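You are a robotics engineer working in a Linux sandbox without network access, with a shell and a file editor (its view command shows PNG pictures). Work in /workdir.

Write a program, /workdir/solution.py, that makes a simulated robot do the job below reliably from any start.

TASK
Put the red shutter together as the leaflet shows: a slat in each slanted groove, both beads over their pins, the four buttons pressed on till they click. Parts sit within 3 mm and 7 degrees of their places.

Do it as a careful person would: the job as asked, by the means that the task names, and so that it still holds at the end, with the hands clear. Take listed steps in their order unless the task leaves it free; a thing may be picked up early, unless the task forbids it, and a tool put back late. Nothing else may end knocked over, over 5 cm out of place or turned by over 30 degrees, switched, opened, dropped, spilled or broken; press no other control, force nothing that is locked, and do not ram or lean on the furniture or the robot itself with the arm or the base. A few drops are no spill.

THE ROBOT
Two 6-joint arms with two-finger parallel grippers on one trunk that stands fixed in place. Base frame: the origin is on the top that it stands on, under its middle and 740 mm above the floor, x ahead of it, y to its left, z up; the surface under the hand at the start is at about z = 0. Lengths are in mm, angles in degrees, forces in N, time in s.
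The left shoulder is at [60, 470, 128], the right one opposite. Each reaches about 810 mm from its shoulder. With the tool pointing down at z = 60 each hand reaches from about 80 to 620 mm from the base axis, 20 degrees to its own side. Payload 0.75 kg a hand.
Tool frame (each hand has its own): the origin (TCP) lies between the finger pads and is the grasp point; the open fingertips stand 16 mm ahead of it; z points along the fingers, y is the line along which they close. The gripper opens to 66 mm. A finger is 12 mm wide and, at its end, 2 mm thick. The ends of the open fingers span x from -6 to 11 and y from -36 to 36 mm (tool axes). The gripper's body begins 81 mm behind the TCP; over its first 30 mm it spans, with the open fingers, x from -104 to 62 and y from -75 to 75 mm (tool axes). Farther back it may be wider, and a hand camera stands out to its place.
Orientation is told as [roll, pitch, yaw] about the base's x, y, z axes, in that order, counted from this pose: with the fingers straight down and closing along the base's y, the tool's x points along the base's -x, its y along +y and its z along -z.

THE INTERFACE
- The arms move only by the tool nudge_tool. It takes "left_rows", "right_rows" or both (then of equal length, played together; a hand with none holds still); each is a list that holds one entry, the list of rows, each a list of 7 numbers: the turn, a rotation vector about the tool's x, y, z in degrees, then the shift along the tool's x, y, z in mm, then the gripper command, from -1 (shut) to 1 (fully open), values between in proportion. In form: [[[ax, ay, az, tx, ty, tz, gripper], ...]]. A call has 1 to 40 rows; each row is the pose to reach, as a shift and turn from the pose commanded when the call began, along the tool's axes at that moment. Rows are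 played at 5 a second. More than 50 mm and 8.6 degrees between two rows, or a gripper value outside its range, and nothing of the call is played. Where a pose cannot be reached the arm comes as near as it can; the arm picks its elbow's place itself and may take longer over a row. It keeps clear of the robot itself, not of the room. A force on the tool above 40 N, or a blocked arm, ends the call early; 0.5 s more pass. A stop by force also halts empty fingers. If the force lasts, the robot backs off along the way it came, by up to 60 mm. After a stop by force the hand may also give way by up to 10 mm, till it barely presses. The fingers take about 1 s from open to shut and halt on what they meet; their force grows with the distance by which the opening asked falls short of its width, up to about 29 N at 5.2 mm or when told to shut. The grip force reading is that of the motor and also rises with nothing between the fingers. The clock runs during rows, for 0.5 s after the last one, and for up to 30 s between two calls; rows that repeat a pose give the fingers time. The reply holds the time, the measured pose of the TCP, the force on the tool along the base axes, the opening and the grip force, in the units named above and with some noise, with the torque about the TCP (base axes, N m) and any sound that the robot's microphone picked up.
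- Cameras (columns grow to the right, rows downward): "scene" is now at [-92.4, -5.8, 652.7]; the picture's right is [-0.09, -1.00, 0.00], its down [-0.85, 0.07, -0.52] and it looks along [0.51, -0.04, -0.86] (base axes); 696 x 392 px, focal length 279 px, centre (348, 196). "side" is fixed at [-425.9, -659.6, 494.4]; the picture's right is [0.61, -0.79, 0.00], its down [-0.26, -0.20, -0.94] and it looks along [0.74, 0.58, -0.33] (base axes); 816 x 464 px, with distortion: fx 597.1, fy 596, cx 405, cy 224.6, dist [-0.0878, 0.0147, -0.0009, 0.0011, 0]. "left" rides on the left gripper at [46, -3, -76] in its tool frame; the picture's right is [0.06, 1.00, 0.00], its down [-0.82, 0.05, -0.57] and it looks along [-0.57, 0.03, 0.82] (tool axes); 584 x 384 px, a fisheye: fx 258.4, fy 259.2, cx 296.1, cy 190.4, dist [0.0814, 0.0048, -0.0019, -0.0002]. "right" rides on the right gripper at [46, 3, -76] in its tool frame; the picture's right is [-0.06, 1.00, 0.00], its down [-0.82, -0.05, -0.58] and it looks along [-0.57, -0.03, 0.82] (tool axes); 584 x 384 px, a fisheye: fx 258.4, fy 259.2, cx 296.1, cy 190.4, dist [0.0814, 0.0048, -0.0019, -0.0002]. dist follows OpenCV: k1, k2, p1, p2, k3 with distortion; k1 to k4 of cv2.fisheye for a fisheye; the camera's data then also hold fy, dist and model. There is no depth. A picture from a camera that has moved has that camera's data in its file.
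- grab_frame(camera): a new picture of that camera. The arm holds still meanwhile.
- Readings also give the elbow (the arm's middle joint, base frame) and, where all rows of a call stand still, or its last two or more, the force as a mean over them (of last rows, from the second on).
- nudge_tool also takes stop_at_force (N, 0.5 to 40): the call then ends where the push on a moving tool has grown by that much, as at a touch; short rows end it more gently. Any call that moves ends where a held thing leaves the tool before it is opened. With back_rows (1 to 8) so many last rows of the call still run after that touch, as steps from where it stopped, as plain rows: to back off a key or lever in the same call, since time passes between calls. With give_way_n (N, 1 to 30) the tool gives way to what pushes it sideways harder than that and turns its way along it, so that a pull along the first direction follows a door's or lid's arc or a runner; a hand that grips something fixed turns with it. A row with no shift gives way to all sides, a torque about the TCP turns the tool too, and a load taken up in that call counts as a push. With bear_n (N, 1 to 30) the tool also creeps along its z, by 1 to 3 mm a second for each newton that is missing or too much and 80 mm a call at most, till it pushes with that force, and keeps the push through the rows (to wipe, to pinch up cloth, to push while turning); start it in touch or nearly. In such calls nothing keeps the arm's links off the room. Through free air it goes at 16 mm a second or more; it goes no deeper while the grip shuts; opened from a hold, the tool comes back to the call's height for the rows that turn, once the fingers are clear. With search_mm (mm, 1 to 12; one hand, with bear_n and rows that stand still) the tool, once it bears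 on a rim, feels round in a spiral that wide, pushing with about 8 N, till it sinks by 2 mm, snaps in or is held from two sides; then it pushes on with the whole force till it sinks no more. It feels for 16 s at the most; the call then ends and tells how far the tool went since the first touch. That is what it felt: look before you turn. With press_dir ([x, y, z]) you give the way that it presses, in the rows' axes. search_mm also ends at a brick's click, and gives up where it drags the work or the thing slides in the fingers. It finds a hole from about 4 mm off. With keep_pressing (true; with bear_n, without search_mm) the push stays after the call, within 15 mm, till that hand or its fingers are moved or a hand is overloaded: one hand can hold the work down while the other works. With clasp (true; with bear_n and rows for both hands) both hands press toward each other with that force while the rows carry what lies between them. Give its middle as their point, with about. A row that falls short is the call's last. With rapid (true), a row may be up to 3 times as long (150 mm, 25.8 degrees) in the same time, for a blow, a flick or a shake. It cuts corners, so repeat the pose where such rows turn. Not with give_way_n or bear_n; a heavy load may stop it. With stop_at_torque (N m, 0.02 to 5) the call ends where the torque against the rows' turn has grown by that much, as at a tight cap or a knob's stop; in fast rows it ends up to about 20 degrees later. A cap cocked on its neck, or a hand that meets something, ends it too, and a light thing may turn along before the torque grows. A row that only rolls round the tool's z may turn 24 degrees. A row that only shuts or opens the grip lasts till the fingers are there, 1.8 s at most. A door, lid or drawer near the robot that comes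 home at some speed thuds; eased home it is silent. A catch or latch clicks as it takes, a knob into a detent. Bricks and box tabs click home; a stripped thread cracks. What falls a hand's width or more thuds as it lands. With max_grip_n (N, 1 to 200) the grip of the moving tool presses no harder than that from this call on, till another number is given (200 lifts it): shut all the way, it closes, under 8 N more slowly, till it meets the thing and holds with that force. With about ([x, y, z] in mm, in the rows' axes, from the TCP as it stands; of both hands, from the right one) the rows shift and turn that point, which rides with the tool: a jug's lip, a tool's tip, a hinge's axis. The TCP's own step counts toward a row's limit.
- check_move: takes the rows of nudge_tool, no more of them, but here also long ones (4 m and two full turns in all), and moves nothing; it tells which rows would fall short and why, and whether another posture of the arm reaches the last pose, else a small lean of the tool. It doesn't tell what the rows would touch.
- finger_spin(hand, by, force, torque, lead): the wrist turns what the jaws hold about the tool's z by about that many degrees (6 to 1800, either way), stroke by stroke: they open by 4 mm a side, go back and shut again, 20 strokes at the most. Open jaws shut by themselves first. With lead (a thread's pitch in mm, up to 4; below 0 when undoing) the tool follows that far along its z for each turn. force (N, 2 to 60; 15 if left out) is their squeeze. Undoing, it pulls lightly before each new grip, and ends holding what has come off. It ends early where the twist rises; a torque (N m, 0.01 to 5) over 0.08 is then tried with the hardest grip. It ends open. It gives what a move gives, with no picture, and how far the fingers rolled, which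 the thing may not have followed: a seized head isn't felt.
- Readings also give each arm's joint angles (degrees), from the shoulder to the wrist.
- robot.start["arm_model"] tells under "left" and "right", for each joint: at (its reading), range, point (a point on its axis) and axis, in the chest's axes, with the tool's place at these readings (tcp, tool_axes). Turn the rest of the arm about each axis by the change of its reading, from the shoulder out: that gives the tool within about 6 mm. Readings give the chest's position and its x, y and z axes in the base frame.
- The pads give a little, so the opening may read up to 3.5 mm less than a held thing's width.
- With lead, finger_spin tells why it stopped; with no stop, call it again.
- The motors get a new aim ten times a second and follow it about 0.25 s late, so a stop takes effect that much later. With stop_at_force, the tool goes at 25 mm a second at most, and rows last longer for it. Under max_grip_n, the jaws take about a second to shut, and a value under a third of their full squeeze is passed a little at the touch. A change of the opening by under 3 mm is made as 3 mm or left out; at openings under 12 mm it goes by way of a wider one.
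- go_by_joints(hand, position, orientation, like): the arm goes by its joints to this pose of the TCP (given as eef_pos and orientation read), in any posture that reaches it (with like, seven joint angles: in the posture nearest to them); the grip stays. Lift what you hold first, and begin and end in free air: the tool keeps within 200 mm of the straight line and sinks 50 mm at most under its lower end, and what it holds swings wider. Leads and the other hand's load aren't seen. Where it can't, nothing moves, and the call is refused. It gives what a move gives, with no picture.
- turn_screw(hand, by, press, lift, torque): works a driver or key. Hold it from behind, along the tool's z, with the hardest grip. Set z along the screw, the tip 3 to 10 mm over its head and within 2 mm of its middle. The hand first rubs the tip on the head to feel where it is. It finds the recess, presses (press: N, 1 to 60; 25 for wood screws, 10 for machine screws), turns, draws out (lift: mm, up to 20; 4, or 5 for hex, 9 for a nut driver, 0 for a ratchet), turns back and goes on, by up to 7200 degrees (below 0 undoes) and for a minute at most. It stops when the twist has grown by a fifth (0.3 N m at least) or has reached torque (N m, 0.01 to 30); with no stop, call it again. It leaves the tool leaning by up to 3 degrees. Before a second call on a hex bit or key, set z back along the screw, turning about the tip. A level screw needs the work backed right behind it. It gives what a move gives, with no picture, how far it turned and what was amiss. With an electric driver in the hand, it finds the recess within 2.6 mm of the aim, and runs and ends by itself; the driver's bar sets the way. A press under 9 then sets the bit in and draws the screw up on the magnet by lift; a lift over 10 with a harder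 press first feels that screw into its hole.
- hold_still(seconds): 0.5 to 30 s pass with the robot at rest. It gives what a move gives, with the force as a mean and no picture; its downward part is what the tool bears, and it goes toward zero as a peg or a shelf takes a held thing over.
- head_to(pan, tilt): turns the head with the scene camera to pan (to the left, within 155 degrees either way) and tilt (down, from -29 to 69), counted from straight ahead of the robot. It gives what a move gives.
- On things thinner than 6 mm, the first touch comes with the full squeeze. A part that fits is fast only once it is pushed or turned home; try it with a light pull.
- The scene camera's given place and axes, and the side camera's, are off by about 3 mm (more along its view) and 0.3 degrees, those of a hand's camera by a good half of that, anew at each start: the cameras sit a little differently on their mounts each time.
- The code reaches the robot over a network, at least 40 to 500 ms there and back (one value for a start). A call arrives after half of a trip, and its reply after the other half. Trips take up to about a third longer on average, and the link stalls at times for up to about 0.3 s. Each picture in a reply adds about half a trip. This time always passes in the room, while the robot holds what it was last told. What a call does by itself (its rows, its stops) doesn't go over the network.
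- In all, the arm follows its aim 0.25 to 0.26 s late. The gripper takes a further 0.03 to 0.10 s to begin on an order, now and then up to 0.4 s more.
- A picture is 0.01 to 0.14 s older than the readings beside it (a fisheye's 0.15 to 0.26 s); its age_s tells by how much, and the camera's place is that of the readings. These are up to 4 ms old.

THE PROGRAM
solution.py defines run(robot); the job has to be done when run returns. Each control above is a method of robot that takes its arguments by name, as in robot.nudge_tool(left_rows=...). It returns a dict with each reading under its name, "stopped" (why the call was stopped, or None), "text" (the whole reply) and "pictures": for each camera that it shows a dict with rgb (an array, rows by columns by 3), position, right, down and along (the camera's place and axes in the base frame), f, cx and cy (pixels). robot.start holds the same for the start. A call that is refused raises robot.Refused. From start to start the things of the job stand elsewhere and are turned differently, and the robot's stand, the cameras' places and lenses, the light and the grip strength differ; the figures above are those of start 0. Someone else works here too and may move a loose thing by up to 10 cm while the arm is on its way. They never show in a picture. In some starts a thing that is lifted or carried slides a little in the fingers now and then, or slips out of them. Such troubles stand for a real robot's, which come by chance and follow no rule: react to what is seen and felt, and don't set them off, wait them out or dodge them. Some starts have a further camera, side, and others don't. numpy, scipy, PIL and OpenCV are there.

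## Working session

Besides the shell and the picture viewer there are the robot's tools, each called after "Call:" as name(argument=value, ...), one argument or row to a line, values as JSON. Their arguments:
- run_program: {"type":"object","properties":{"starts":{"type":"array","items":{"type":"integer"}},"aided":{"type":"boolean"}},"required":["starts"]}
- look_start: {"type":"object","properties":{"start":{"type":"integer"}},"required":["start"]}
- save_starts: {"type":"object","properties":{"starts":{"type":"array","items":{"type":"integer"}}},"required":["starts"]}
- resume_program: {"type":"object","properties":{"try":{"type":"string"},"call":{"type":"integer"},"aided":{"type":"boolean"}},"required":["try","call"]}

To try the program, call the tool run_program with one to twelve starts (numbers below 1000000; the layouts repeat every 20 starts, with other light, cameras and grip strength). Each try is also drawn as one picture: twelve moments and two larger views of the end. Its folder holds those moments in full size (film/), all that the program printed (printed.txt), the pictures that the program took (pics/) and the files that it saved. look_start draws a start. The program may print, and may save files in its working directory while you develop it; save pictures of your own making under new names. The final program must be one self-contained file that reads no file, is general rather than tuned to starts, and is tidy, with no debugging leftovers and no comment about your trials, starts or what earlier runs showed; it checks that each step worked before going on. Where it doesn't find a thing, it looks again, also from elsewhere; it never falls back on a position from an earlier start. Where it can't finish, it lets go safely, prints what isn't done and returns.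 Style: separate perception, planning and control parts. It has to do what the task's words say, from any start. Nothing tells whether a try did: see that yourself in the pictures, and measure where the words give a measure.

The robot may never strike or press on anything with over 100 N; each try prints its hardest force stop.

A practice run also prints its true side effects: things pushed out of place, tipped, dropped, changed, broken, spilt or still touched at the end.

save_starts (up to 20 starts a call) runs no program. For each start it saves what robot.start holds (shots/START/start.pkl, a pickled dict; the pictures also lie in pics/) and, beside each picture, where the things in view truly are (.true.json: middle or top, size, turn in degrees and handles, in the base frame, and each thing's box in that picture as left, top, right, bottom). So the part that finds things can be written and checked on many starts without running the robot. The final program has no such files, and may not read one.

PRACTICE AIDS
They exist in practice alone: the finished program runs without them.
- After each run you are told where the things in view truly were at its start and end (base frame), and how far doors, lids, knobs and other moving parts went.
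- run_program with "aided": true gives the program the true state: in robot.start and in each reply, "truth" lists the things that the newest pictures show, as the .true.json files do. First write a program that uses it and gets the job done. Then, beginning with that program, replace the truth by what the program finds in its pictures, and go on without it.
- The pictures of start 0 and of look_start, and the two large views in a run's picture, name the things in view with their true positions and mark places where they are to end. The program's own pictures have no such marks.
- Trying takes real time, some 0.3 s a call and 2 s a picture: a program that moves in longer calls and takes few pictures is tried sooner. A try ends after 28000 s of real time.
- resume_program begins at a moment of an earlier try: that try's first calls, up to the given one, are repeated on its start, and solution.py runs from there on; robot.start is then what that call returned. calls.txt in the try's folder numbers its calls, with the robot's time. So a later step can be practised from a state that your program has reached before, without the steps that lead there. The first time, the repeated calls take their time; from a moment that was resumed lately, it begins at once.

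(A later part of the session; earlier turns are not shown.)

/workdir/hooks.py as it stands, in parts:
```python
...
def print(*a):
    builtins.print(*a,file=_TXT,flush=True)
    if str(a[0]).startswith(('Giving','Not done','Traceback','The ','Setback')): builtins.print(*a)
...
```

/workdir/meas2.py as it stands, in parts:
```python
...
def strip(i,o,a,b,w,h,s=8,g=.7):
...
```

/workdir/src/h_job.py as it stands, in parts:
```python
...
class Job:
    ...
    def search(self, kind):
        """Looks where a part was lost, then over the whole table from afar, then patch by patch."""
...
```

```bash
cd /workdir && sed -n 1,250p src/h_job.py
```

```text
class Fitting:
    """How a kind of part is lowered into its seat.

    ends: the points of it that go in first; within: how well they have to be lined up, and above: how high over the
    seat; stages: the heights that it is lowered to, each with the height that its ends have to get below there;
    tries: how often one grip is tried; aim: a shift along the part, and one toward the shoulder, since an arm that
    bears on something slides outward; aside: how far from the seat it is looked at, toward the frame's middle and
    toward the shoulder; stands: its height over the seat where it can be stood there."""

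    def __init__(self, ends, within, above, stages, tries, aim, aside, stands=None):
        self.ends, self.within, self.above, self.stages = np.array(ends, float), within, above, stages
        self.tries, self.aim, self.aside, self.stands = tries, aim, np.array([*aside, 0.0]), stands

    def offsets(self, place, part):
        return apply(inv(place) @ part, self.ends) - self.ends


FITTINGS = {
    "slat": Fitting(ends=[(79, 0, -18), (-79, 0, -18)], within=(0.5, 1.2, 2), above=47, stages=[(31, 35.5), (18, 24)],
                    tries=3, aim=(-0.7, 0), aside=(0, 16.5), stands=41.8),
    "bead": Fitting(ends=[(130, 0, 0), (-130, 0, 0)], within=(0.7, 0.7, 2), above=25, stages=[(13, 17.5), (2, 10)],
                    tries=3, aim=(0, 0.85), aside=(50, 0)),
    "button": Fitting(ends=[(0, 0, -8)], within=(0.45, 0.45, 2), above=14, stages=[(1.5, 6)],
                      tries=1, aim=(0, 0.65), aside=(0, 31), stands=0)}
TRIES = [(0, 0, 0), (0, 0, 0), (-0.6, 0, 0), (0, -0.7, 0), (0.8, 0, 0), (-0.6, 0.7, 0)]     # shifts of the aim, in turn
PRESSES = [(0, 0, 0), (0.2, 0, 0), (-0.2, 0, 0), (0, 0.2, 0), (0, -0.2, 0), (0, 0, 0)]      # sideways shares of a push
PROUD = {"slat": 3.5, "bead": 14, "button": 14}     # a part that is seen higher over its seat has stuck on its way
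ASKEW = 22                                          # and a slat's end as high as this rests on the frame
COAXES = [(0.3, 6), (0, 9), (0.3, 7), (0, 9)]       # sideways share and force of the pushes on a button that sticks
VANTAGES = [(-50, 130, 190, 0, 0, -30), (-70, 90, 130, -25, 0, 0), (-80, 140, 140, 0, -25, -80),
            (-20, 170, 130, 10, 20, 10), (-130, 110, 140, -15, -20, -20)]       # the left hand's, in the frame's axes
SETBACKS, STEPS = 25, 120           # so many at the most before the job is given up


class Job:
    """The steps of the leaflet."""

    def __init__(self, robot):
        self.link = Link(robot)
        self.arms = [Arm(self.link, side) for side in ("left", "right")]
        self.bench = Bench(View(robot.start["pictures"]["scene"]), self.arms)
        self.planner = Planner(self.bench)
        self.misses = 0             # how often the part in hand has missed its seat
        self.regrips = 0            # how often its grip has been given up
        self.tries = 0              # how often it has been tried in its present grip, or checked since it was let go
        self.trail = None           # where a part was lost that has not been looked for yet
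        self.unchecked = None       # the arm, the part and the tool's pose of a release that has not been checked yet
        self.doubts = []            # buttons that were not heard to click

    # ---- moves

    def travel(self, arm, path, **options):
        done = arm.follow(path, **options)
        self.check_grip(arm)
        return done

    def go(self, arm, target):
        """Takes an arm to a pose or a posture, round whatever is in the way."""
        goal = arm.chain.posture(target) if np.shape(target) == (4, 4) else target
        if goal is None:
            raise Blocked("a pose is out of reach")
        if np.abs(arm.joints() - goal).max() < 1:
            return
        if not arm.aim_known:
            arm.renew_aim()
        if not self.travel(arm, self.planner.space(arm).route(arm.joints(), goal, self.planner.rest(arm))):
            raise Blocked("an arm was stopped on its way")

    def straight(self, arm, *targets, pace=10.0, **options):
        path, space = [arm.joints()], self.planner.space(arm)
        for target in targets:
            leg = space.line(path[-1], target)
            if leg is None:
                raise Blocked("a pose is out of reach")
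            path += leg[1:]
        return self.travel(arm, path, pace=pace, **options)

    def park(self, arm):
        self.go(arm, self.planner.rest(arm))

    def touch_down(self, arm, place, held, deepest):
        """Lowers the hand as if to bring a part in this grip to this place, or so much deeper, till it is held up.

        The steps are the finer the stiffer the arm is there. Gives the height at which it was held up, or None."""
        step = np.clip((norm((place[:3, 3] - arm.chain.shoulder)[:2]) / 180) ** 2, 1.5, 4.5)
        for depth in np.arange(deepest, 2 * step - 9.5, -step)[::-1]:
            self.straight(arm, lifted(place, -depth) @ inv(held), pace=4, free=False, stop_at_force=25)
            height = ((arm.place() @ held)[2, 3] - place[2, 3]) / place[2, 2]
            if height + depth > 0.9 * step:
                return height
        return None

    # ---- getting ready, and finding things

    def gaze(self, pan, tilt):
        self.link.call("head_to", pan=pan, tilt=tilt)

    def prepare(self):
        view, gazes = View(self.link.robot.start["pictures"]["scene"]), [(0, 62), (20, 52), (-20, 52), (0, 45)]
        while not self.bench.find_frame(view):
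            if not gazes:
                raise GiveUp("the frame is not to be seen")
            self.gaze(*gazes.pop(0))
            view = self.link.picture("scene")
        self.gaze(0, 62)
        for arm in self.arms:
            self.park(arm)
        self.bench.find_frame(self.link.picture("scene"))
        for arm in self.arms:
            self.calibrate(arm)
            self.park(arm)
        self.survey(SEATS)

    def calibrate(self, arm):
        """Looks at the frame from several vantages, which tells how the arm stands against its readings."""
        side = np.sign(arm.chain.shoulder[1])
        for x, y, z, roll, pitch, yaw in VANTAGES:
            tool = self.bench.frame @ tool_pose((x, side * y, z), (side * roll, pitch, side * yaw))
            if self.planner.space(arm).allows(tool, 25) is not None:
                self.go(arm, tool)
                self.bench.see_frame(arm, arm.look())

    def survey(self, forms):
        """Looks for the parts that are not accounted for: with the scene camera, then closely with a hand's."""
        for arm in self.arms:
            self.park(arm)
        scene = self.link.picture("scene")
        for form in forms:
            kind, visited = kind_of(form), []
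            for hint in self.bench.hints(scene, form) if self.bench.lacking(kind) else []:
                point = hint.place[:3, 3]
                if not self.bench.lacking(kind) or len(visited) > COUNTS[kind] // 2 + 4:
                    break
                if self.bench.is_new(hint) and all(norm(point - p) > 50 for p in visited):
                    visited.append(point)
                    self.look_for([form], point, hint.place[:3, 0 if kind == "bead" else 1])

    def look_for(self, forms, point, across=Y):
        """Looks for parts round this point, from the first viewpoint that an arm gets to."""
        for arm, posture in self.planner.viewpoints(point, across):
            try:
                self.park(self.planner.other(arm))
                arm.opening = WIDE
                self.go(arm, posture)
            except Blocked:
                continue
            view = arm.look()
            for form in forms:
                self.bench.find(arm, view, form, point)
            return

    def search(self, kind):
        """Looks where a part was lost, then over the whole table from afar, then patch by patch."""
        trail, self.trail = self.trail, None
        if trail is not None:
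            self.look_for(FORMS[kind], trail * [1, 1, 0])
        if self.bench.lacking(kind):
            self.survey(FORMS[kind])
        for x, y in itertools.product((60, 260, 460), range(-450, 451, 180)):
            if not self.bench.loose(kind):
                self.look_for(FORMS[kind], np.array([x, y, 0.0]))
        if not self.bench.loose(kind):
            raise GiveUp(f"a {kind} is not to be found")

    def lose(self, part, near, why):
        self.bench.forget(part, near)
        self.trail, self.unchecked = near, None
        raise Blocked(f"a {part.kind} {why}")

    # ---- taking a part

    def check_grip(self, arm):
        if arm.part and not arm.holds(arm.part.form):
            part, arm.part = arm.part, None
            self.lose(part, (arm.place() @ arm.held)[:3, 3], "is not in the fingers")

    def give_up_grip(self, part, why):
        self.tries = max(self.tries, FITTINGS[part.kind].tries)
        raise Blocked(f"a {part.kind} {why}")

    def take(self, part, seat, way):
        """Picks up a loose part after a close look, or one that has just been seen to lodge over its seat."""
        arm, held = way.arm, hold(part.form, way.lean)
        self.park(self.planner.other(arm))
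        part.place, part.seat = part.place @ way.spin, seat
        arm.opening = OPENINGS[part.form]
        self.planner.failed.append(part.place @ inv(held))
        for _ in range(4):
            before = part.place
            self.go(arm, backed(before @ inv(held)))
            if not part.seated and not self.bench.see_loose(arm, arm.look(), part):
                self.lose(part, before[:3, 3], "is not where it was")
            if norm(gap(before, part.place)[:3]) < 8:
                break
        tool = self.planner.failed[-1] = part.place @ inv(held)
        self.straight(arm, backed(tool, 26))
        height = self.touch_down(arm, part.place, held, 0)
        if height is not None and height < 7:
            if arm.value("wrist_force")[2] > 8:         # the fingertips are on the table
                part.place = lifted(part.place, height + 2)
            self.straight(arm, part.place @ inv(held), free=False)
        arm.grip(0)
        gripped = inv(arm.place()) @ part.place
        if norm(gripped[:3, 3] - held[:3, 3]) > 8 or not arm.holds(part.form):
            self.release(arm, OPENINGS[part.form], -LOOK_FROM * tool[:3, 2])
            if part.seated:
                raise Blocked(f"a {part.kind} was not gripped where it seemed to lodge")
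            self.lose(part, part.place[:3, 3], "was not gripped")
        self.planner.failed.pop()
        arm.part, arm.held = part, from_axes(held[:3, :3], gripped[:3, 3] * [1, 0, 1])
        part.seated, self.unchecked, self.tries = False, None, 0
        self.straight(arm, backed(arm.place(), LOOK_FROM))

    def push_out(self, part, arm, start, end):
        """Pushes a flat slat over the table with the shut fingertips; then it has to be looked for anew."""
        self.park(self.planner.other(arm))
        self.planner.failed.append(start @ inv(FROM_BEHIND))
        arm.opening = 0
        self.go(arm, lifted(start, 25) @ inv(FROM_BEHIND))
        height = self.touch_down(arm, start, FROM_BEHIND, 6)
        if height is not None and height < 3:           # the fingertips are on the table
            tools = [lifted(place, height + 2) @ inv(FROM_BEHIND) for place in (start, end @ pose(X * 12))]
            self.straight(arm, *tools, pace=4, free=False, stop_at_force=25)
        self.straight(arm, backed(arm.place()), free=False)
        self.lose(part, end[:3, 3], "had to be pushed into the open")

    def release(self, arm, opening, away):
        """Opens the fingers and draws them back by this shift."""
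        arm.part = None
        arm.grip(opening)
        self.straight(arm, shifted(arm.place(), away))

    def offer(self, giver, taker, held):
        """Holds a slat out till the other hand sees it as it means to grip it; gives that hand's pose for the grip."""
        for _ in range(3):
            self.park(taker)
            place, turn = self.planner.meeting(giver)
            self.go(giver, place @ inv(giver.held))
            place = giver.place() @ giver.held @ turn
            self.go(taker, backed(place @ inv(held)))
            seen = self.bench.see_offered(taker.look(), place, giver)
            if seen is None:
                break
            slide = gap(giver.held, inv(giver.place()) @ seen @ inv(turn)) * [1, 0, 1, 0, 1, 0]
            giver.held = nudged(giver.held, slide)
            if abs(slide[4]) < 10:
                return seen @ inv(held)
        self.give_up_grip(giver.part, "is not seen by the hand that is to take it")
```

```bash
cd /workdir && sed -n 250,494p src/h_job.py; cat src/g_arm.py
```

```text
        self.give_up_grip(giver.part, "is not seen by the hand that is to take it")

    def pass_slat(self, giver):
        taker, part, held = self.planner.other(giver), giver.part, hold("slat", 0)
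        taker.opening = 40
        self.straight(taker, self.offer(giver, taker, held))
        taker.grip(0)
        if not taker.holds("slat"):
            self.release(taker, 40, -LOOK_FROM * taker.place()[:3, 2])
            self.give_up_grip(part, "was missed by the other hand")
        part.form, taker.part, taker.held, self.tries = "slat", part, held, 0
        self.release(giver, giver.width() + 26, -LOOK_FROM * giver.place()[:3, 2])
        self.park(giver)

    def set_down(self, arm, seat=None):
        part = arm.part
        part.place = self.planner.free_spot(arm, seat)
        self.hover(arm, part.place)
        self.stand(arm, part.place)
        self.straight(arm, part.place @ inv(arm.held), free=False)
        self.release(arm, OPENINGS[part.form], Z * LOOK_FROM)

    def let_go(self, arm):
        """Lowers the held part onto whatever is under it and opens the fingers."""
        opening, height = OPENINGS[arm.part.form], (arm.place() @ arm.held)[2, 3]
        self.straight(arm, shifted(arm.place(), -Z * height), free=False, stop_at_force=15)
        self.release(arm, opening, Z * LOOK_FROM)

    def hover(self, arm, place):
        """Brings the held part over this place. Tells whether it is fit to be stood there; a slat is looked at."""
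        self.go(arm, lifted(place, 25) @ inv(arm.held))
        return arm.part.form != "slat" or self.bench.see_held(arm, arm.look(), CARRIED)

    def stand(self, arm, place):
        """Lowers the held part till it stands firmly at this place, which levels it and tells how high it is held."""
        height = self.touch_down(arm, place, arm.held, 14.5)
        if height is not None:
            arm.held = lifted(arm.held, -height)

    # ---- putting a part in its place

    def deliver(self, arm):
        """Puts the held part in its seat, or gets it into another grip."""
        self.check_grip(arm)
        part = arm.part
        self.park(self.planner.other(arm))
        self.tries += 1
        spent = self.tries > FITTINGS[part.kind].tries
        self.regrips += spent
        way = not spent and self.planner.delivery(arm)
        if not way and part.kind == "slat" and self.regrips < 2:
            self.pass_slat(arm)
        elif not way:
            self.regrips = self.tries = 0
            self.set_down(arm, part.seat)
        elif self.insert(arm, part.seat @ way.spin):
            part.place, part.seated, self.unchecked = self.bench.frame @ part.seat, True, (arm, part, arm.place())
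            self.misses = self.regrips = self.tries = 0
            self.release(arm, RELEASES[part.kind], part.place[:3, 2] * 45)
        else:
            self.misses += 1
            raise Blocked(f"a {part.kind} missed its seat")

    def sight(self, arm, seat, fitting):
        """Beside the seat, makes out how the part is held and how the frame lies; gives the seat's pose so seen."""
        beside = self.bench.frame @ pose(fitting.aside * np.sign([-seat[0, 3], arm.chain.shoulder[1], 0])) @ seat
        if fitting.stands is None:
            self.go(arm, lifted(beside, fitting.above + 9) @ inv(arm.held))
        elif self.hover(arm, lifted(beside, fitting.stands)):
            self.stand(arm, lifted(beside, fitting.stands))
            self.straight(arm, lifted(beside, fitting.above + 9) @ inv(arm.held), free=False)
        else:
            self.give_up_grip(arm.part, "is not seen to sit well in the fingers")
        view = arm.look()
        frame = self.bench.see_frame(arm, view)
        self.bench.see_held(arm, view)
        return frame @ seat

    def line_up(self, arm, place, fitting):
        self.straight(arm, lifted(place, 8) @ inv(arm.held), place @ inv(arm.held))
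        for _ in range(4):
            if (np.abs(fitting.offsets(place, arm.place() @ arm.held)) < fitting.within).all():
                return
            self.straight(arm, place @ inv(arm.held))

    @staticmethod
    def coax(arm, place):
        """Bears on a button while it sticks on the point of its pin: now toward its seat, now straight down.

        Then it eases off, since a click that comes while a picture is taken is not heard."""
        for share, force in COAXES:
            middle = (arm.place() @ arm.held)[:3, 3]
            way = place[:3, 3] - middle
            if way[2] > -4.5 or not arm.push(middle, force * (share * unit(way * [1, 1, 0]) - Z)):
                break
        arm.push(place[:3, 3], np.zeros(3))

    def insert(self, arm, seat):
        """Lowers the held part into its seat, or takes it up again if it misses. Tells whether it went in."""
        fitting, self.link.clicked = FITTINGS[arm.part.kind], False
        place = self.sight(arm, seat, fitting) @ pose(X * fitting.aim[0] + TRIES[self.misses % len(TRIES)])
        place = shifted(place, fitting.aim[1] * unit((arm.chain.shoulder - place[:3, 3]) * [1, 1, 0]))
        self.line_up(arm, lifted(place, fitting.above), fitting)
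        for height, limit in fitting.stages:
            self.straight(arm, lifted(place, height) @ inv(arm.held), pace=4, free=False)
            if arm.part.kind == "button":
                self.coax(arm, place)
            unseen = not self.bench.see_held(arm, arm.look()) and arm.part.kind == "slat"
            heights = fitting.offsets(place, arm.place() @ arm.held)[:, 2]
            if unseen or heights.max() > limit:
                self.straight(arm, shifted(arm.place(), place[:3, 2] * (fitting.above + 9 - heights.min())), free=False)
                return False
        return True

    def press(self, arm, part, tool, forces):
        """Presses on a part's top with the shut fingertips, turned as in that pose, ever harder till it clicks."""
        up, height = part.place[:3, 2], SIZES[part.kind][2]
        tip = apply(tool, (2 - np.clip(40 * tool[:3, 0] @ up, -5, 5), 0, 16))
        top = part.place[:3, 3] + up * height / 2
        arm.grip(0)
        self.straight(arm, shifted(tool, top - tip + up * height), shifted(tool, top - tip + up * 5))
        self.straight(arm, shifted(tool, top - tip), pace=3, free=False)
        touch, aside = apply(inv(arm.place()), top), PRESSES[(self.tries - 1) % len(PRESSES)]
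        for force in forces:
            slid = norm(np.cross(apply(arm.place(), touch) - top, up))
            if self.link.clicked or slid > 4 or not arm.push(top, force * (aside - up)):
                break
        self.straight(arm, shifted(arm.place(), up * 40), free=False)

    def inspect(self, arm, part, tool):
        """Looks from over where a part was let go, again and again unless it is seen to be down in its seat.

        Gives how high it was seen to stand at the least, with its pose in the seat's axes; or None."""
        sights = []
        for distance in (45, 90, 25):
            over = arm.chain.posture(shifted(tool, part.place[:3, 2] * distance))
            if over is None or arm.chain.ease(over) < 2 or any(height <= PROUD[part.kind] for height, _ in sights):
                continue
            self.go(arm, over)
            arm.grip(WIDE)
            off = self.bench.see_seated(arm, arm.look(), part)
            if off is not None:
                sights.append((max(apply(off, X * end * SIZES[part.kind] / 2)[2] for end in (1, -1)), off))
        return min(sights, key=lambda sight: sight[0], default=None)

    def settle(self, arm, part, tool):
        """Sees that a slat or a bead which was let go is in its seat; else presses it home or takes it up again."""
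        part.place = self.bench.frame @ part.seat
        sight = self.inspect(arm, part, tool)
        if sight is None:
            self.lose(part, part.place[:3, 3], "is not in its seat")
        height, off = sight
        if height <= PROUD[part.kind]:
            self.unchecked = None
        elif self.tries > len(PRESSES):
            raise GiveUp(f"a {part.kind} does not go home")
        elif part.kind == "slat" and height > ASKEW:
            part.place = part.place @ off
            ways = self.planner.takes(part)
            if ways:
                self.take(part, part.seat, max(ways, key=lambda way: way.merit))
            raise Blocked("a slat had lodged askew")
        else:
            self.press(arm, part, tool, (5, 10))
            raise Blocked(f"a {part.kind} had to be pushed home")

    def click_on(self, arm, part, tool):
        """Presses a button that was let go on its pin, unless it has clicked already."""
        if self.tries > len(PRESSES):
            self.doubts.append(part)
        elif not self.link.clicked:
            self.press(arm, part, tool, (7, 12, 17, 22, 26, 29))
            if not self.link.clicked and self.inspect(arm, part, tool) is None and self.tries > 1:
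                self.lose(part, part.place[:3, 3], "is not on its pin")
            if not self.link.clicked:
                raise Blocked("a button did not click")
        self.unchecked = None

    # ---- the whole job

    def fetch(self, kind):
        seats, parts = self.bench.free_seats(kind), self.bench.loose(kind)
        for part in parts:
            shove = self.planner.shove(part)
            if shove:
                self.push_out(part, *shove)
        choice = self.planner.choose(kind, seats[:1] if kind == "slat" else seats)
        if choice is None:
            self.lose(parts[0], parts[0].place[:3, 3], "is out of reach")
        self.take(*choice)

    def advance(self, kind):
        holder = next((arm for arm in self.arms if arm.part), None)
        if holder:
            self.deliver(holder)
        elif self.unchecked:
            self.tries += 1
            (self.click_on if self.unchecked[1].kind == "button" else self.settle)(*self.unchecked)
        elif self.trail is not None or not self.bench.loose(kind):
            self.search(kind)
        else:
            self.fetch(kind)

    def assemble(self):
        self.prepare()
        setbacks = 0
        for _ in range(STEPS):
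            kinds = [kind for kind in SEATS if self.bench.free_seats(kind)]
            if not kinds and not self.unchecked:
                return
            try:
                self.advance(kinds[0] if kinds else None)
            except Blocked as setback:
                print(f"Setback: {setback}.")
                setbacks += 1
                if setbacks > SETBACKS:
                    break
        raise GiveUp("too much went wrong")

    def withdraw(self):
        """Sets down what is held and takes the hands clear."""
        for step, arm in itertools.product((self.set_down, self.park, self.let_go, self.park), self.arms):
            try:
                if arm.part or step == self.park:
                    step(arm)
            except Blocked as trouble:
                print(f"The {arm.side} arm could not withdraw: {trouble}.")

    def report(self):
        for kind in SEATS:
            if self.bench.free_seats(kind):
                print(f"Not done: {len(self.bench.free_seats(kind))} of {COUNTS[kind]} {kind}s are not in place.")
        for part in self.doubts + ([self.unchecked[1]] if self.unchecked else []):
            print(f"Not done: a {part.kind} is not known to be home.")


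def run(robot):
    job = Job(robot)
    try:
        job.assemble()
    except Exception as trouble:        # whatever it is, nothing is to be left in the hands
        print(f"Giving up: {trouble}.")
    if job.bench.frame is not None:     # else the arms have not moved
        job.withdraw()
    job.report()


# ============================== control ==============================

CAMERA_SEATS = {"left": (46.4, -2.8, -76.0), "right": (46.4, 2.8, -76.0)}        # in the tools' axes


class Link:
    """The robot, with its newest readings."""

    def __init__(self, robot):
        self.robot, self.reading, self.clicked = robot, dict(robot.start), False
        self.chest = from_axes(np.array(robot.start["chest axes"]).T, robot.start["chest position"])

    def call(self, name, **arguments):
        try:
            reply = getattr(self.robot, name)(**arguments)
        except self.robot.Refused as refusal:
            raise Blocked(str(refusal)) from refusal
        self.reading.update(reply)
        self.clicked |= any(sound in str(reply.get("heard", "")) for sound in ("click", "snap"))
        return reply

    def picture(self, camera):
        return View(self.call("grab_frame", camera=camera)["pictures"][camera])


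class Friction:
    """How far each joint's aim has to lead it, from its load and the way it moves; learnt as the arm lands."""

    USUAL = np.array([[0, 0.14, 0, 0], [-0.1, 0.2, -0.15, 0.09], [-0.1, 0.2, -0.1, 0.03],
                      [0, 0.15, -0.2, 0], [0.05, 0.17, -0.2, 0], [0, 0.17, 0, 0]])
    SPREAD, NOISE = np.array([0.08, 0.08, 0.03, 0.03]), 0.1

    def __init__(self):
        self.factors = self.USUAL.copy()
        self.doubt = np.tile(np.diag(self.SPREAD ** 2), (6, 1, 1))

    @staticmethod
    def terms(loads, way):
        return np.stack([np.ones(6), way, loads, way * np.abs(loads)], 1)

    def lead(self, loads, way):
        return (self.factors * self.terms(loads, way)).sum(1)

    def learn(self, loads, way, lead):
        surprise = np.clip(lead - self.lead(loads, way), -0.3, 0.3)
        for j, terms in enumerate(self.terms(loads, way)):
            if way[j]:
                self.doubt[j, :2, :2] += np.eye(2) * 0.012 ** 2
                gain = self.doubt[j] @ terms / (terms @ self.doubt[j] @ terms + self.NOISE ** 2)
                self.factors[j] += gain * surprise[j]
                self.doubt[j] -= np.outer(gain, terms @ self.doubt[j])


class Arm:
    """One arm: `model` is the arm as its readings tell it, `chain` as it truly is."""

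    STIFFNESS = np.radians([60, 245, 225, 57, 85, 10])          # N m a degree

    def __init__(self, link, side):
        self.link, self.side = link, side
        self.aim, self.aim_known = self.read(), False
        mount = inv(self.aim) @ View(link.robot.start["pictures"][side]).place
        mount[:3, 3] = CAMERA_SEATS[side]
        self.model = self.chain = Chain(link.reading["arm_model"][side], link.chest, mount)
        self.friction = Friction()
        self.opening, self.part, self.held = self.width(), None, None

    def value(self, name):
        return self.link.reading[f"{self.side}_{name}"]

    def read(self):
        return tool_pose(self.value("eef_pos"), self.value("orientation"))

    def width(self):
        return self.value("width")

    def gap(self):
        return max(self.opening, self.width())

    def holds(self, form):
        return -4 < self.width() - SIZES[form][1] < 3

    def joints(self):
        rough = np.array(self.value("joint angles"))[JOINTS]
        exact = self.model.solve(self.read(), rough)
        return rough if exact is None or np.abs(exact - rough).max() > 3 else exact

    def place(self):
        return self.chain.forward(self.joints())

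    def look(self):
        view = self.link.picture(self.side)
        view.joints = self.joints()
        self.locate(view)
        return view

    def locate(self, view):
        view.tool = self.chain.forward(view.joints)
        view.place = view.tool @ self.chain.mount

    def aim_for(self, q, way=np.zeros(6), push=None):
        """The aim that brings the joints there, moving that way; push is a point and a force to bring to bear on it."""
        aim = q + self.friction.lead(self.model.loads(q), way)
        if push is not None:
            _, axes, points = self.chain.frames(q)
            aim = aim + (np.cross(push[0] - points, push[1]) * axes).sum(1) / 1000 / self.STIFFNESS
        return self.model.forward(aim)

    def renew_aim(self):
        """Sets the aim afresh to where the arm is; for free air."""
        aim = self.aim_for(self.joints())
        angles = Rotation.from_matrix(aim[:3, :3] @ DOWN).as_euler("xyz", degrees=True)
        self.link.call("go_by_joints", hand=self.side, position=aim[:3, 3].tolist(), orientation=angles.tolist(),
                       like=list(self.value("joint angles")))
        self.aim, self.aim_known = aim, True

    def play(self, aims, **options):
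        """Plays these aims, one a row. Tells whether all of them were played."""
        grip = float(np.clip(self.opening / 33 - 1, -1, 1))
        aims = [step for a, b in zip([self.aim, *aims], aims) for step in steps_between(a, b, 48, 8)]
        for first in range(0, len(aims), 40):
            some = aims[first:first + 40]
            steps = [inv(self.aim) @ aim for aim in some]
            rows = [[*turn_of(step).tolist(), *step[:3, 3].tolist(), grip] for step in steps]
            reply = self.link.call("nudge_tool", **{f"{self.side}_rows": [rows]}, **options)
            self.aim = some[-1]
            if reply["stopped"] or "short by" in reply["text"]:
                self.aim, self.aim_known = self.aim_for(self.joints()), False
                return False
        return True

    def paced(self, path, pace):
        """The path cut into rows of at most so many millimetres, with a gentle start and end."""
        poses = [self.chain.forward(q) for q in path]
        steps = np.array([gap(a, b) for a, b in zip(poses, poses[1:])])
        costs = np.maximum(np.linalg.norm(steps[:, :3], axis=1) / pace, np.linalg.norm(steps[:, 3:], axis=1) / 6.5)
        marks = np.r_[0, np.cumsum(costs + 1e-6)]
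        shares = np.r_[0.5, np.ones(int(np.ceil(max(marks[-1] - 1.1, 0)))), 0.4, 0.2]
        stops = np.r_[0, np.cumsum(shares)] / shares.sum() * marks[-1]
        return np.stack([np.interp(stops, marks, joint) for joint in np.transpose(path)], 1)

    def follow(self, path, pace=38.0, free=True, **options):
        """Goes along a path of postures, each joint's aim leading it by its friction."""
        rows = self.paced(path, pace)
        changes = np.diff(rows, axis=0)
        moves = np.abs(changes).sum(0) > 0.07
        ways = np.sign(changes) * moves
        aims = [self.aim_for(q, way) for q, way in zip([rows[0], *rows[1:], rows[-1]], [ways[0], *ways, ways[-1]])]
        done = self.play(aims, **options)
        if done and free:
            read, loads = self.joints(), self.model.loads(rows[-1])
            slid = np.abs(rows[-1] - rows[max(-5, -len(rows))]) > 0.5
            aimed = self.model.solve(self.aim, read)
            if self.aim_known and aimed is not None:
                self.friction.learn(loads, ways[-1] * slid, aimed - read)
        return done

    def push(self, point, force):
        """Brings this force to bear on a point that the hand touches."""
        q = self.joints()
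        way = np.sign(np.linalg.solve(self.chain.jacobian(q)[1], np.r_[force, 0, 0, 0])) * [0, 1, 1, 0, 0, 0]
        return self.play([self.aim_for(q, way, (point, force))] * 2)

    def grip(self, opening, rows=2):
        self.opening = opening
        self.play([self.aim] * rows)
```

```bash
cd /workdir && cat t89.py && python3 t89.py 055 056 058 2>&1 | tail -60
```

```text
from dev import *
import re
rows=[]
for f in sorted(sum([glob.glob('runs/%s_start*/log.txt'%r) for r in sys.argv[1:]],[])):
    r=f.split('/')[1]; kind=None; L=None
    for line in open(f):
        m=re.search(r'TAKE (flat slat|\w+) .*-> \[(.*?)\] (\w+) (-?\d+)',line)
        if m: kind=m[1]; seat=tuple(float(x) for x in m[2].split()[:2])
        if kind!='button': continue
        m=re.search(r'above \[(.*?)\] (\w+)',line)
        if m: cur=dict(r=r,above=np.array(m[1].split(),float),arm=m[2],coax=[],seat=seat,miss=False); rows.append(cur)
        m=re.search(r'coax \[(.*?)\] -> \[(.*?)\]',line)
        if m: cur['coax'].append(np.array(m[1].split(),float))
        if 'MISS' in line: cur['miss']=True
        m=re.search(r'p(\d+) stage \[(.*?)\]',line)
        if m:
            L=L or loadlog(r); c=[l[2] for l in L if l[0]=='pic' and l[1]==int(m[1])][0]; rep=[l[4] for l in L if l[0]=='call' and l[1]<=c and cur['arm']+'_eef_pos' in l[4]][-1]
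            T=tool_pose(rep[cur['arm']+'_eef_pos'],rep[cur['arm']+'_orientation']); px=unit(-T[:3,0]*[1,1,0]); py=np.cross(Z,px)
            o=unit((T[:3,3]-[60,470 if cur['arm']=='left' else -470,0])*[1,1,0]); cur['out']=np.array([o@px,o@py]); cur['stage']=np.array(m[2].split(),float)
rows=[r for r in rows if 'out' in r]
rad=lambda r,v: np.array([v[:2]@r['out'],np.cross(np.r_[r['out'],0],np.r_[v[:2],0])[2]])
print(len(rows),'out angle',np.percentile([np.degrees(np.arctan2(r['out'][1],r['out'][0])) for r in rows],[0,5,25,50,75,95,100]))
for r in rows:
    if len(r['coax'])>1: print(r['r'],r['arm'],r['seat'],'ang %4.0f'%np.degrees(np.arctan2(r['out'][1],r['out'][0])),'above',rad(r,r['above']).round(1),'stuck',rad(r,r['coax'][0]).round(1),r['coax'][0][2],len(r['coax'])-1,'MISS'*r['miss'])
for arm in('left','right'):
  for sx in (86,-86):
    S=[r for r in rows if r['arm']==arm and r['seat'][0]==sx]; ok=[r for r in S if len(r['coax'])==1]
    print(arm,sx,len(S),len(ok),'above',np.mean([rad(r,r['above']) for r in ok],0),'in',np.mean([rad(r,r['coax'][0]) for r in ok],0),np.std([rad(r,r['coax'][0]) for r in ok],0))
134 out angle [-96.12  -9.69  -5.    -1.26   4.64  10.04 135.56]
055_start124 left (-86.0, 130.0) ang    2 above [-0.4 -0.4] stuck [1.3 0.3] 6.8 2 
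055_start125 right (86.0, -130.0) ang   -6 above [ 0.2 -0.4] stuck [1.8 0.6] 6.4 1 
055_start125 right (-86.0, 130.0) ang    9 above [-0.2  0. ] stuck [-0.3 -0.1] 4.7 1 
055_start126 left (86.0, 130.0) ang  134 above [-0.2  0.1] stuck [1.2 1.2] 6.4 1 
055_start126 right (-86.0, -130.0) ang  -11 above [-0.7  1. ] stuck [ 1.7 -0.1] 6.8 1 
055_start128 right (86.0, -130.0) ang   -2 above [ 0.4 -0.2] stuck [ 0.8 -0.1] 8.5 2 
055_start129 left (86.0, 130.0) ang   -4 above [0.3 0.4] stuck [ 1.9 -0.3] 7.2 2 
055_start129 left (-86.0, 130.0) ang   -2 above [-0.2 -0.6] stuck [-0.4 -0. ] 7.6 1 
055_start131 left (86.0, 130.0) ang   -9 above [-0.2  0.3] stuck [ 1.4 -0.1] 6.9 2 
055_start135 right (-86.0, -130.0) ang    7 above [-0.4  0.2] stuck [2.2 0. ] 6.5 1 
056_start137 right (-86.0, -130.0) ang    5 above [0.5 0.2] stuck [ 1.5 -0.2] 6.5 1 
056_start138 right (86.0, -130.0) ang  -10 above [ 0.4 -0.5] stuck [1.8 0.1] 5.8 1 
056_start138 right (-86.0, -130.0) ang    5 above [-0.3 -0.1] stuck [1.9 0. ] 6.7 1 
056_start139 left (-86.0, 130.0) ang    5 above [-0.7  0.2] stuck [1.2 0.3] 6.8 1 
056_start140 right (-86.0, -130.0) ang   -5 above [-0.4 -0.1] stuck [1.7 0.4] 6.5 1 
056_start142 right (-86.0, -130.0) ang   -1 above [0.3 0.4] stuck [ 1.3 -0.2] 6.8 1 
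056_start147 left (86.0, 130.0) ang   54 above [-0.5  0.1] stuck [-0.2  0.1] 5.8 1 
058_start148 right (86.0, -130.0) ang   -4 above [-0.2  0.4] stuck [1.4 0.7] 7.0 1 
058_start149 left (86.0, 130.0) ang   -4 above [-0.3  0.3] stuck [ 1.9 -0.3] 7.4 1 MISS
058_start149 left (-86.0, 130.0) ang   -2 above [0.4 0. ] stuck [ 2.8 -0.3] 7.0 1 
058_start151 right (86.0, -130.0) ang   -5 above [0.4 0.8] stuck [ 1.7 -0.4] 6.4 1 
058_start151 right (-86.0, -130.0) ang   -9 above [0.1 0.1] stuck [1.6 0.9] 5.2 1 
058_start155 right (-86.0, -130.0) ang    7 above [ 0.3 -0.2] stuck [ 1.9 -0. ] 5.4 1 
058_start156 right (86.0, -130.0) ang   -2 above [ 0.  -0.3] stuck [0.8 0.9] 7.7 1 MISS
058_start156 right (86.0, -130.0) ang   -2 above [-0.3 -0. ] stuck [0.9 0. ] 7.9 2 
058_start157 left (86.0, 130.0) ang   -5 above [0.1 0.1] stuck [1.9 1.1] 6.3 2 
left 86 34 28 above [ 0.09 -0.17] in [0.07 0.03] [0.42 0.54]
left -86 31 27 above [-0.16 -0.07] in [ 0.21 -0.17] [0.41 0.49]
right 86 34 27 above [ 0.04 -0.01] in [0.26 0.14] [0.49 0.32]
right -86 35 26 above [0.17 0.01] in [0.35 0.26] [0.37 0.26]
```

```bash
cd /workdir && for r in 055 056 058; do grep -h -E "coax|stage" runs/${r}_start*/log.txt | head -0; done; python3 - <<'E'
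import re,glob,numpy as np
rows=[]
for f in sorted(sum([glob.glob('/workdir/runs/%s_start*/log.txt'%r) for r in ('051','055','056','058')],[])):
    seq=[];kind=None
    for line in open(f):
        m=re.search(r'TAKE (flat slat|\w+) ',line)
        if m: kind=m[1]
        if kind!='button': continue
        m=re.search(r'coax \[(.*?)\] -> \[(.*?)\](.*)',line)
        if m: seq.append((float(m[1].split()[2]),float(m[2].split()[2]),m[3].strip()))
        m=re.search(r'p(\d+) stage \[(.*?)\]',line)
        if m:
            rows.append((f.split('/')[3],seq,m[2])); seq=[]
h=np.array([r[1][0][0] for r in rows if len(r[1])==1])
print(np.percentile(h,[0,5,25,50,75,90,95,99,100]))
h=np.array([r[1][0][1] for r in rows if len(r[1])==1])
print(np.percentile(h,[0,5,25,50,75,90,95,99,100]))
for r in rows:
    if len(r[1])>1: print(r)
E
```

```text
[0.5   1.3   1.6   1.8   2.3   2.79  3.38  3.959 4.   ]
[0.4   1.4   1.6   1.9   2.5   3.19  3.8   5.962 7.2  ]
('051_start112', [(6.8, 2.8, '[3.9, 3.4, 3.6]'), (2.8, 2.6, '[2.9, 1.4, -2.9]')], '-0.  -0.2  2.6  0.1  0.2  0.3')
('051_start113', [(8.2, 2.8, '[-0.3, -2.2, -2.6]'), (2.8, 3.2, '[6.9, -7.1, 2.7]')], '-1.7  0.2  3.4 -0.  -0.7  0.1')
('051_start113', [(7.2, 3.4, '[1.7, -2.3, 3.3]'), (3.4, 2.3, '[4.5, -8.6, -0.3]')], '-0.3 -0.2  2.3 -0.  -0.2 -0.1')
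('051_start114', [(6.8, 4.1, '[8.3, 7.4, -1.8]'), (4.1, 4.2, '[-2.2, -1.9, -1.4]')], '-1.3  0.2  4.2 -0.   0.2  0. ')
('051_start114', [(6.7, 3.6, '[4.5, 7.1, 5.3]'), (3.6, 3.6, '[0.5, -1.7, -2.6]')], ' 0.3  0.5  3.6  0.  -0.2  0.2')
('051_start115', [(6.5, 3.1, '[5.7, 4.1, -3.2]'), (3.1, 3.2, '[0.2, 0.4, -0.5]')], '-0.9  0.7  3.2  0.2  0.2 -0.1')
('051_start116', [(5.8, 5.5, '[4.4, -2.2, -1.6]'), (5.5, 3.3, '[-6.7, 5.7, 14.4]'), (3.3, 3.2, '[5.4, -4.0, -0.5]')], ' 0.9 -0.5  3.2  0.1 -0.2  0.1')
('051_start117', [(6.6, 4.2, '[15.1, 10.0, 2.2]'), (4.2, 3.0, '[7.8, 5.3, 0.0]')], '-0.7  0.5  3.5  0.1  0.6 -0.1')
('051_start118', [(6.5, 1.7, '[6.5, 5.9, 5.6]'), (1.7, 1.7, '[1.9, 1.9, 0.7]')], ' 0.8 -0.1  1.7  0.   0.2  0.1')
('051_start121', [(7.7, 6.2, '[3.4, -2.6, 0.3]'), (6.2, 1.0, '[-1.1, 2.8, 9.7]'), (1.0, 5.0, '[-8.9, 9.3, -2.7]')], ' 1.4 -0.8  4.9 -0.3 -0.3  0.1')
('051_start123', [(6.8, 5.4, '[9.1, 5.7, 0.5]'), (5.4, 0.4, '[0.7, 0.6, 10.7]'), (0.4, 0.6, '[-0.4, -0.7, 0.6]')], '-0.7  0.7  0.6  0.5  0.4 -0.1')
('051_start123', [(5.5, 4.6, '[7.0, -9.4, -0.3]'), (4.6, 0.9, '[2.3, -4.0, 9.0]'), (0.9, 0.8, '[4.8, -7.7, 3.3]')], '0.4 0.4 1.2 0.1 0.9 0.5')
('055_start124', [(6.8, 5.9, '[6.1, -7.7, 2.1]'), (5.9, 1.0, '[5.0, -6.1, 9.9]'), (1.0, 1.1, '[3.4, -5.8, 1.7]')], '-0.6 -0.1  1.1  0.   0.1 -0. ')
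('055_start125', [(6.4, 2.2, '[2.7, 3.9, 6.7]'), (2.2, 2.2, '[-3.4, -3.2, -2.5]')], '-0.2  0.6  2.2  0.2 -0.2  0.2')
('055_start125', [(4.7, 1.6, '[-1.3, -11.4, 4.3]'), (1.6, 5.0, '[-2.7, -12.5, -2.8]')], ' 0.1  0.2  5.  -0.2  0.5 -0.3')
('055_start126', [(6.4, 4.1, '[14.1, -15.1, 3.3]'), (4.1, 4.2, '[-0.2, 0.8, -1.7]')], ' 0.4  0.2  3.6  0.7 -0.4  0.5')
('055_start126', [(6.8, 4.1, '[4.2, 3.7, 4.2]'), (4.1, 3.8, '[-1.2, -0.9, -3.4]')], '-0.1 -0.5  4.3  0.4  0.7 -0.3')
('055_start128', [(8.5, 8.3, '[3.7, 4.0, 0.6]'), (8.3, 1.5, '[3.4, 2.2, 11.0]'), (1.5, 2.2, '[5.6, 5.6, 2.0]')], '-2.1  0.4  2.2  0.   0.6  0.1')
('055_start129', [(7.2, 4.6, '[5.8, -5.2, -1.5]'), (4.6, 1.3, '[-2.7, 2.3, 9.2]'), (1.3, 2.2, '[-2.7, 3.5, -2.0]')], '-0.9 -0.6  2.3 -0.4 -0.3  0.1')
('055_start129', [(7.6, 2.5, '[0.4, -0.9, 3.4]'), (2.5, 2.5, '[-0.8, 1.1, -1.5]')], '-1.  -0.2  2.5  0.1  0.   0.2')
('055_start131', [(6.9, 5.6, '[8.7, -8.7, -0.4]'), (5.6, -0.4, '[-3.8, 4.8, 8.3]'), (-0.4, -0.2, '[7.2, -6.9, 4.3]')], '-1.2 -0.5  0.  -0.1  0.9 -0. ')
('055_start135', [(6.5, 2.5, '[1.1, 1.7, 4.1]'), (2.5, 2.4, '[-1.8, 0.0, -0.9]')], ' 0.8 -0.   2.4  0.2 -0.   0.2')
('056_start137', [(6.5, 2.5, '[3.0, 1.9, 4.9]'), (2.5, 2.4, '[3.7, 3.4, 0.5]')], '-0.3 -0.2  2.9  0.1  0.9 -0.1')
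('056_start138', [(5.8, 4.2, '[11.9, 7.6, 1.3]'), (4.2, 3.9, '[4.8, 2.7, -0.6]')], ' 0.2  0.1  3.9  0.  -0.5  0.1')
('056_start138', [(6.7, 3.5, '[2.7, 4.1, 5.1]'), (3.5, 3.4, '[3.9, 3.4, -0.8]')], ' 0.1  0.9  3.9  0.1  0.6 -0.1')
('056_start139', [(6.8, 3.1, '[3.9, -4.5, 5.0]'), (3.1, 3.0, '[2.7, -2.6, -0.5]')], '-0.1 -0.1  3.   0.1 -0.2 -0.2')
('056_start140', [(6.5, 1.0, '[1.8, 4.5, 6.0]'), (1.0, 1.2, '[-1.2, -0.3, 2.8]')], '0.6 0.1 1.2 0.1 0.1 0.3')
('056_start142', [(6.8, 2.4, '[1.4, 1.8, 3.9]'), (2.4, 2.3, '[-0.9, -0.9, -2.1]')], '-0.3 -0.1  2.3 -0.1  0.2  0.1')
('056_start147', [(5.8, 1.6, '[-9.1, 12.1, 4.2]'), (1.6, 2.6, '[-6.6, 7.2, -3.0]')], '-0.4 -0.4  2.6 -0.4  0.2 -0.2')
('058_start148', [(7.0, 0.7, '[0.1, 0.4, 6.0]'), (0.7, 1.0, '[-1.9, -2.2, -3.4]')], '-1.4  0.1  1.4 -0.2  0.2  0. ')
('058_start149', [(7.4, 4.4, '[9.5, -9.0, 1.9]'), (4.4, 6.0, '[-6.8, 5.9, -1.9]')], ' 0.5  0.1  6.  -0.1 -0.2  0.1')
('058_start149', [(7.0, 2.4, '[-1.4, 3.4, 4.9]'), (2.4, 2.4, '[-1.0, 2.5, -1.7]')], ' 1.2 -0.2  2.4 -0.2  0.5  0.2')
('058_start151', [(6.4, 3.7, '[10.2, 7.2, 0.8]'), (3.7, 3.8, '[4.1, 2.4, 0.6]')], '-0.4  0.2  3.9 -0.1 -0.2  0.1')
('058_start151', [(5.2, 2.1, '[1.8, 3.5, 6.7]'), (2.1, 2.2, '[-1.0, -0.5, -1.2]')], ' 0.7  1.1  2.2 -0.2 -0.2 -0. ')
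('058_start155', [(5.4, 2.0, '[1.7, 1.9, 5.4]'), (2.0, 2.0, '[0.9, 2.6, -0.5]')], ' 0.5  0.4  2.5  0.1  1.4 -0.2')
('058_start156', [(7.7, 4.5, '[2.1, 4.1, -1.7]'), (4.5, 7.7, '[-5.9, -4.8, -1.4]')], '-0.8 -0.2  7.7  0.1  0.2  0. ')
('058_start156', [(7.9, 5.0, '[4.4, 4.0, -2.5]'), (5.0, 0.8, '[4.0, 4.2, 12.5]'), (0.8, 4.4, '[-8.0, -7.1, -2.3]')], '-0.7  0.4  4.4  0.1  0.6 -0.1')
('058_start157', [(6.3, 4.8, '[4.6, -3.2, -1.6]'), (4.8, -0.4, '[4.8, -3.3, 11.9]'), (-0.4, -0.2, '[1.8, -1.8, -0.7]')], '-0.3  0.8 -0.   0.   0.4  0.2')
```

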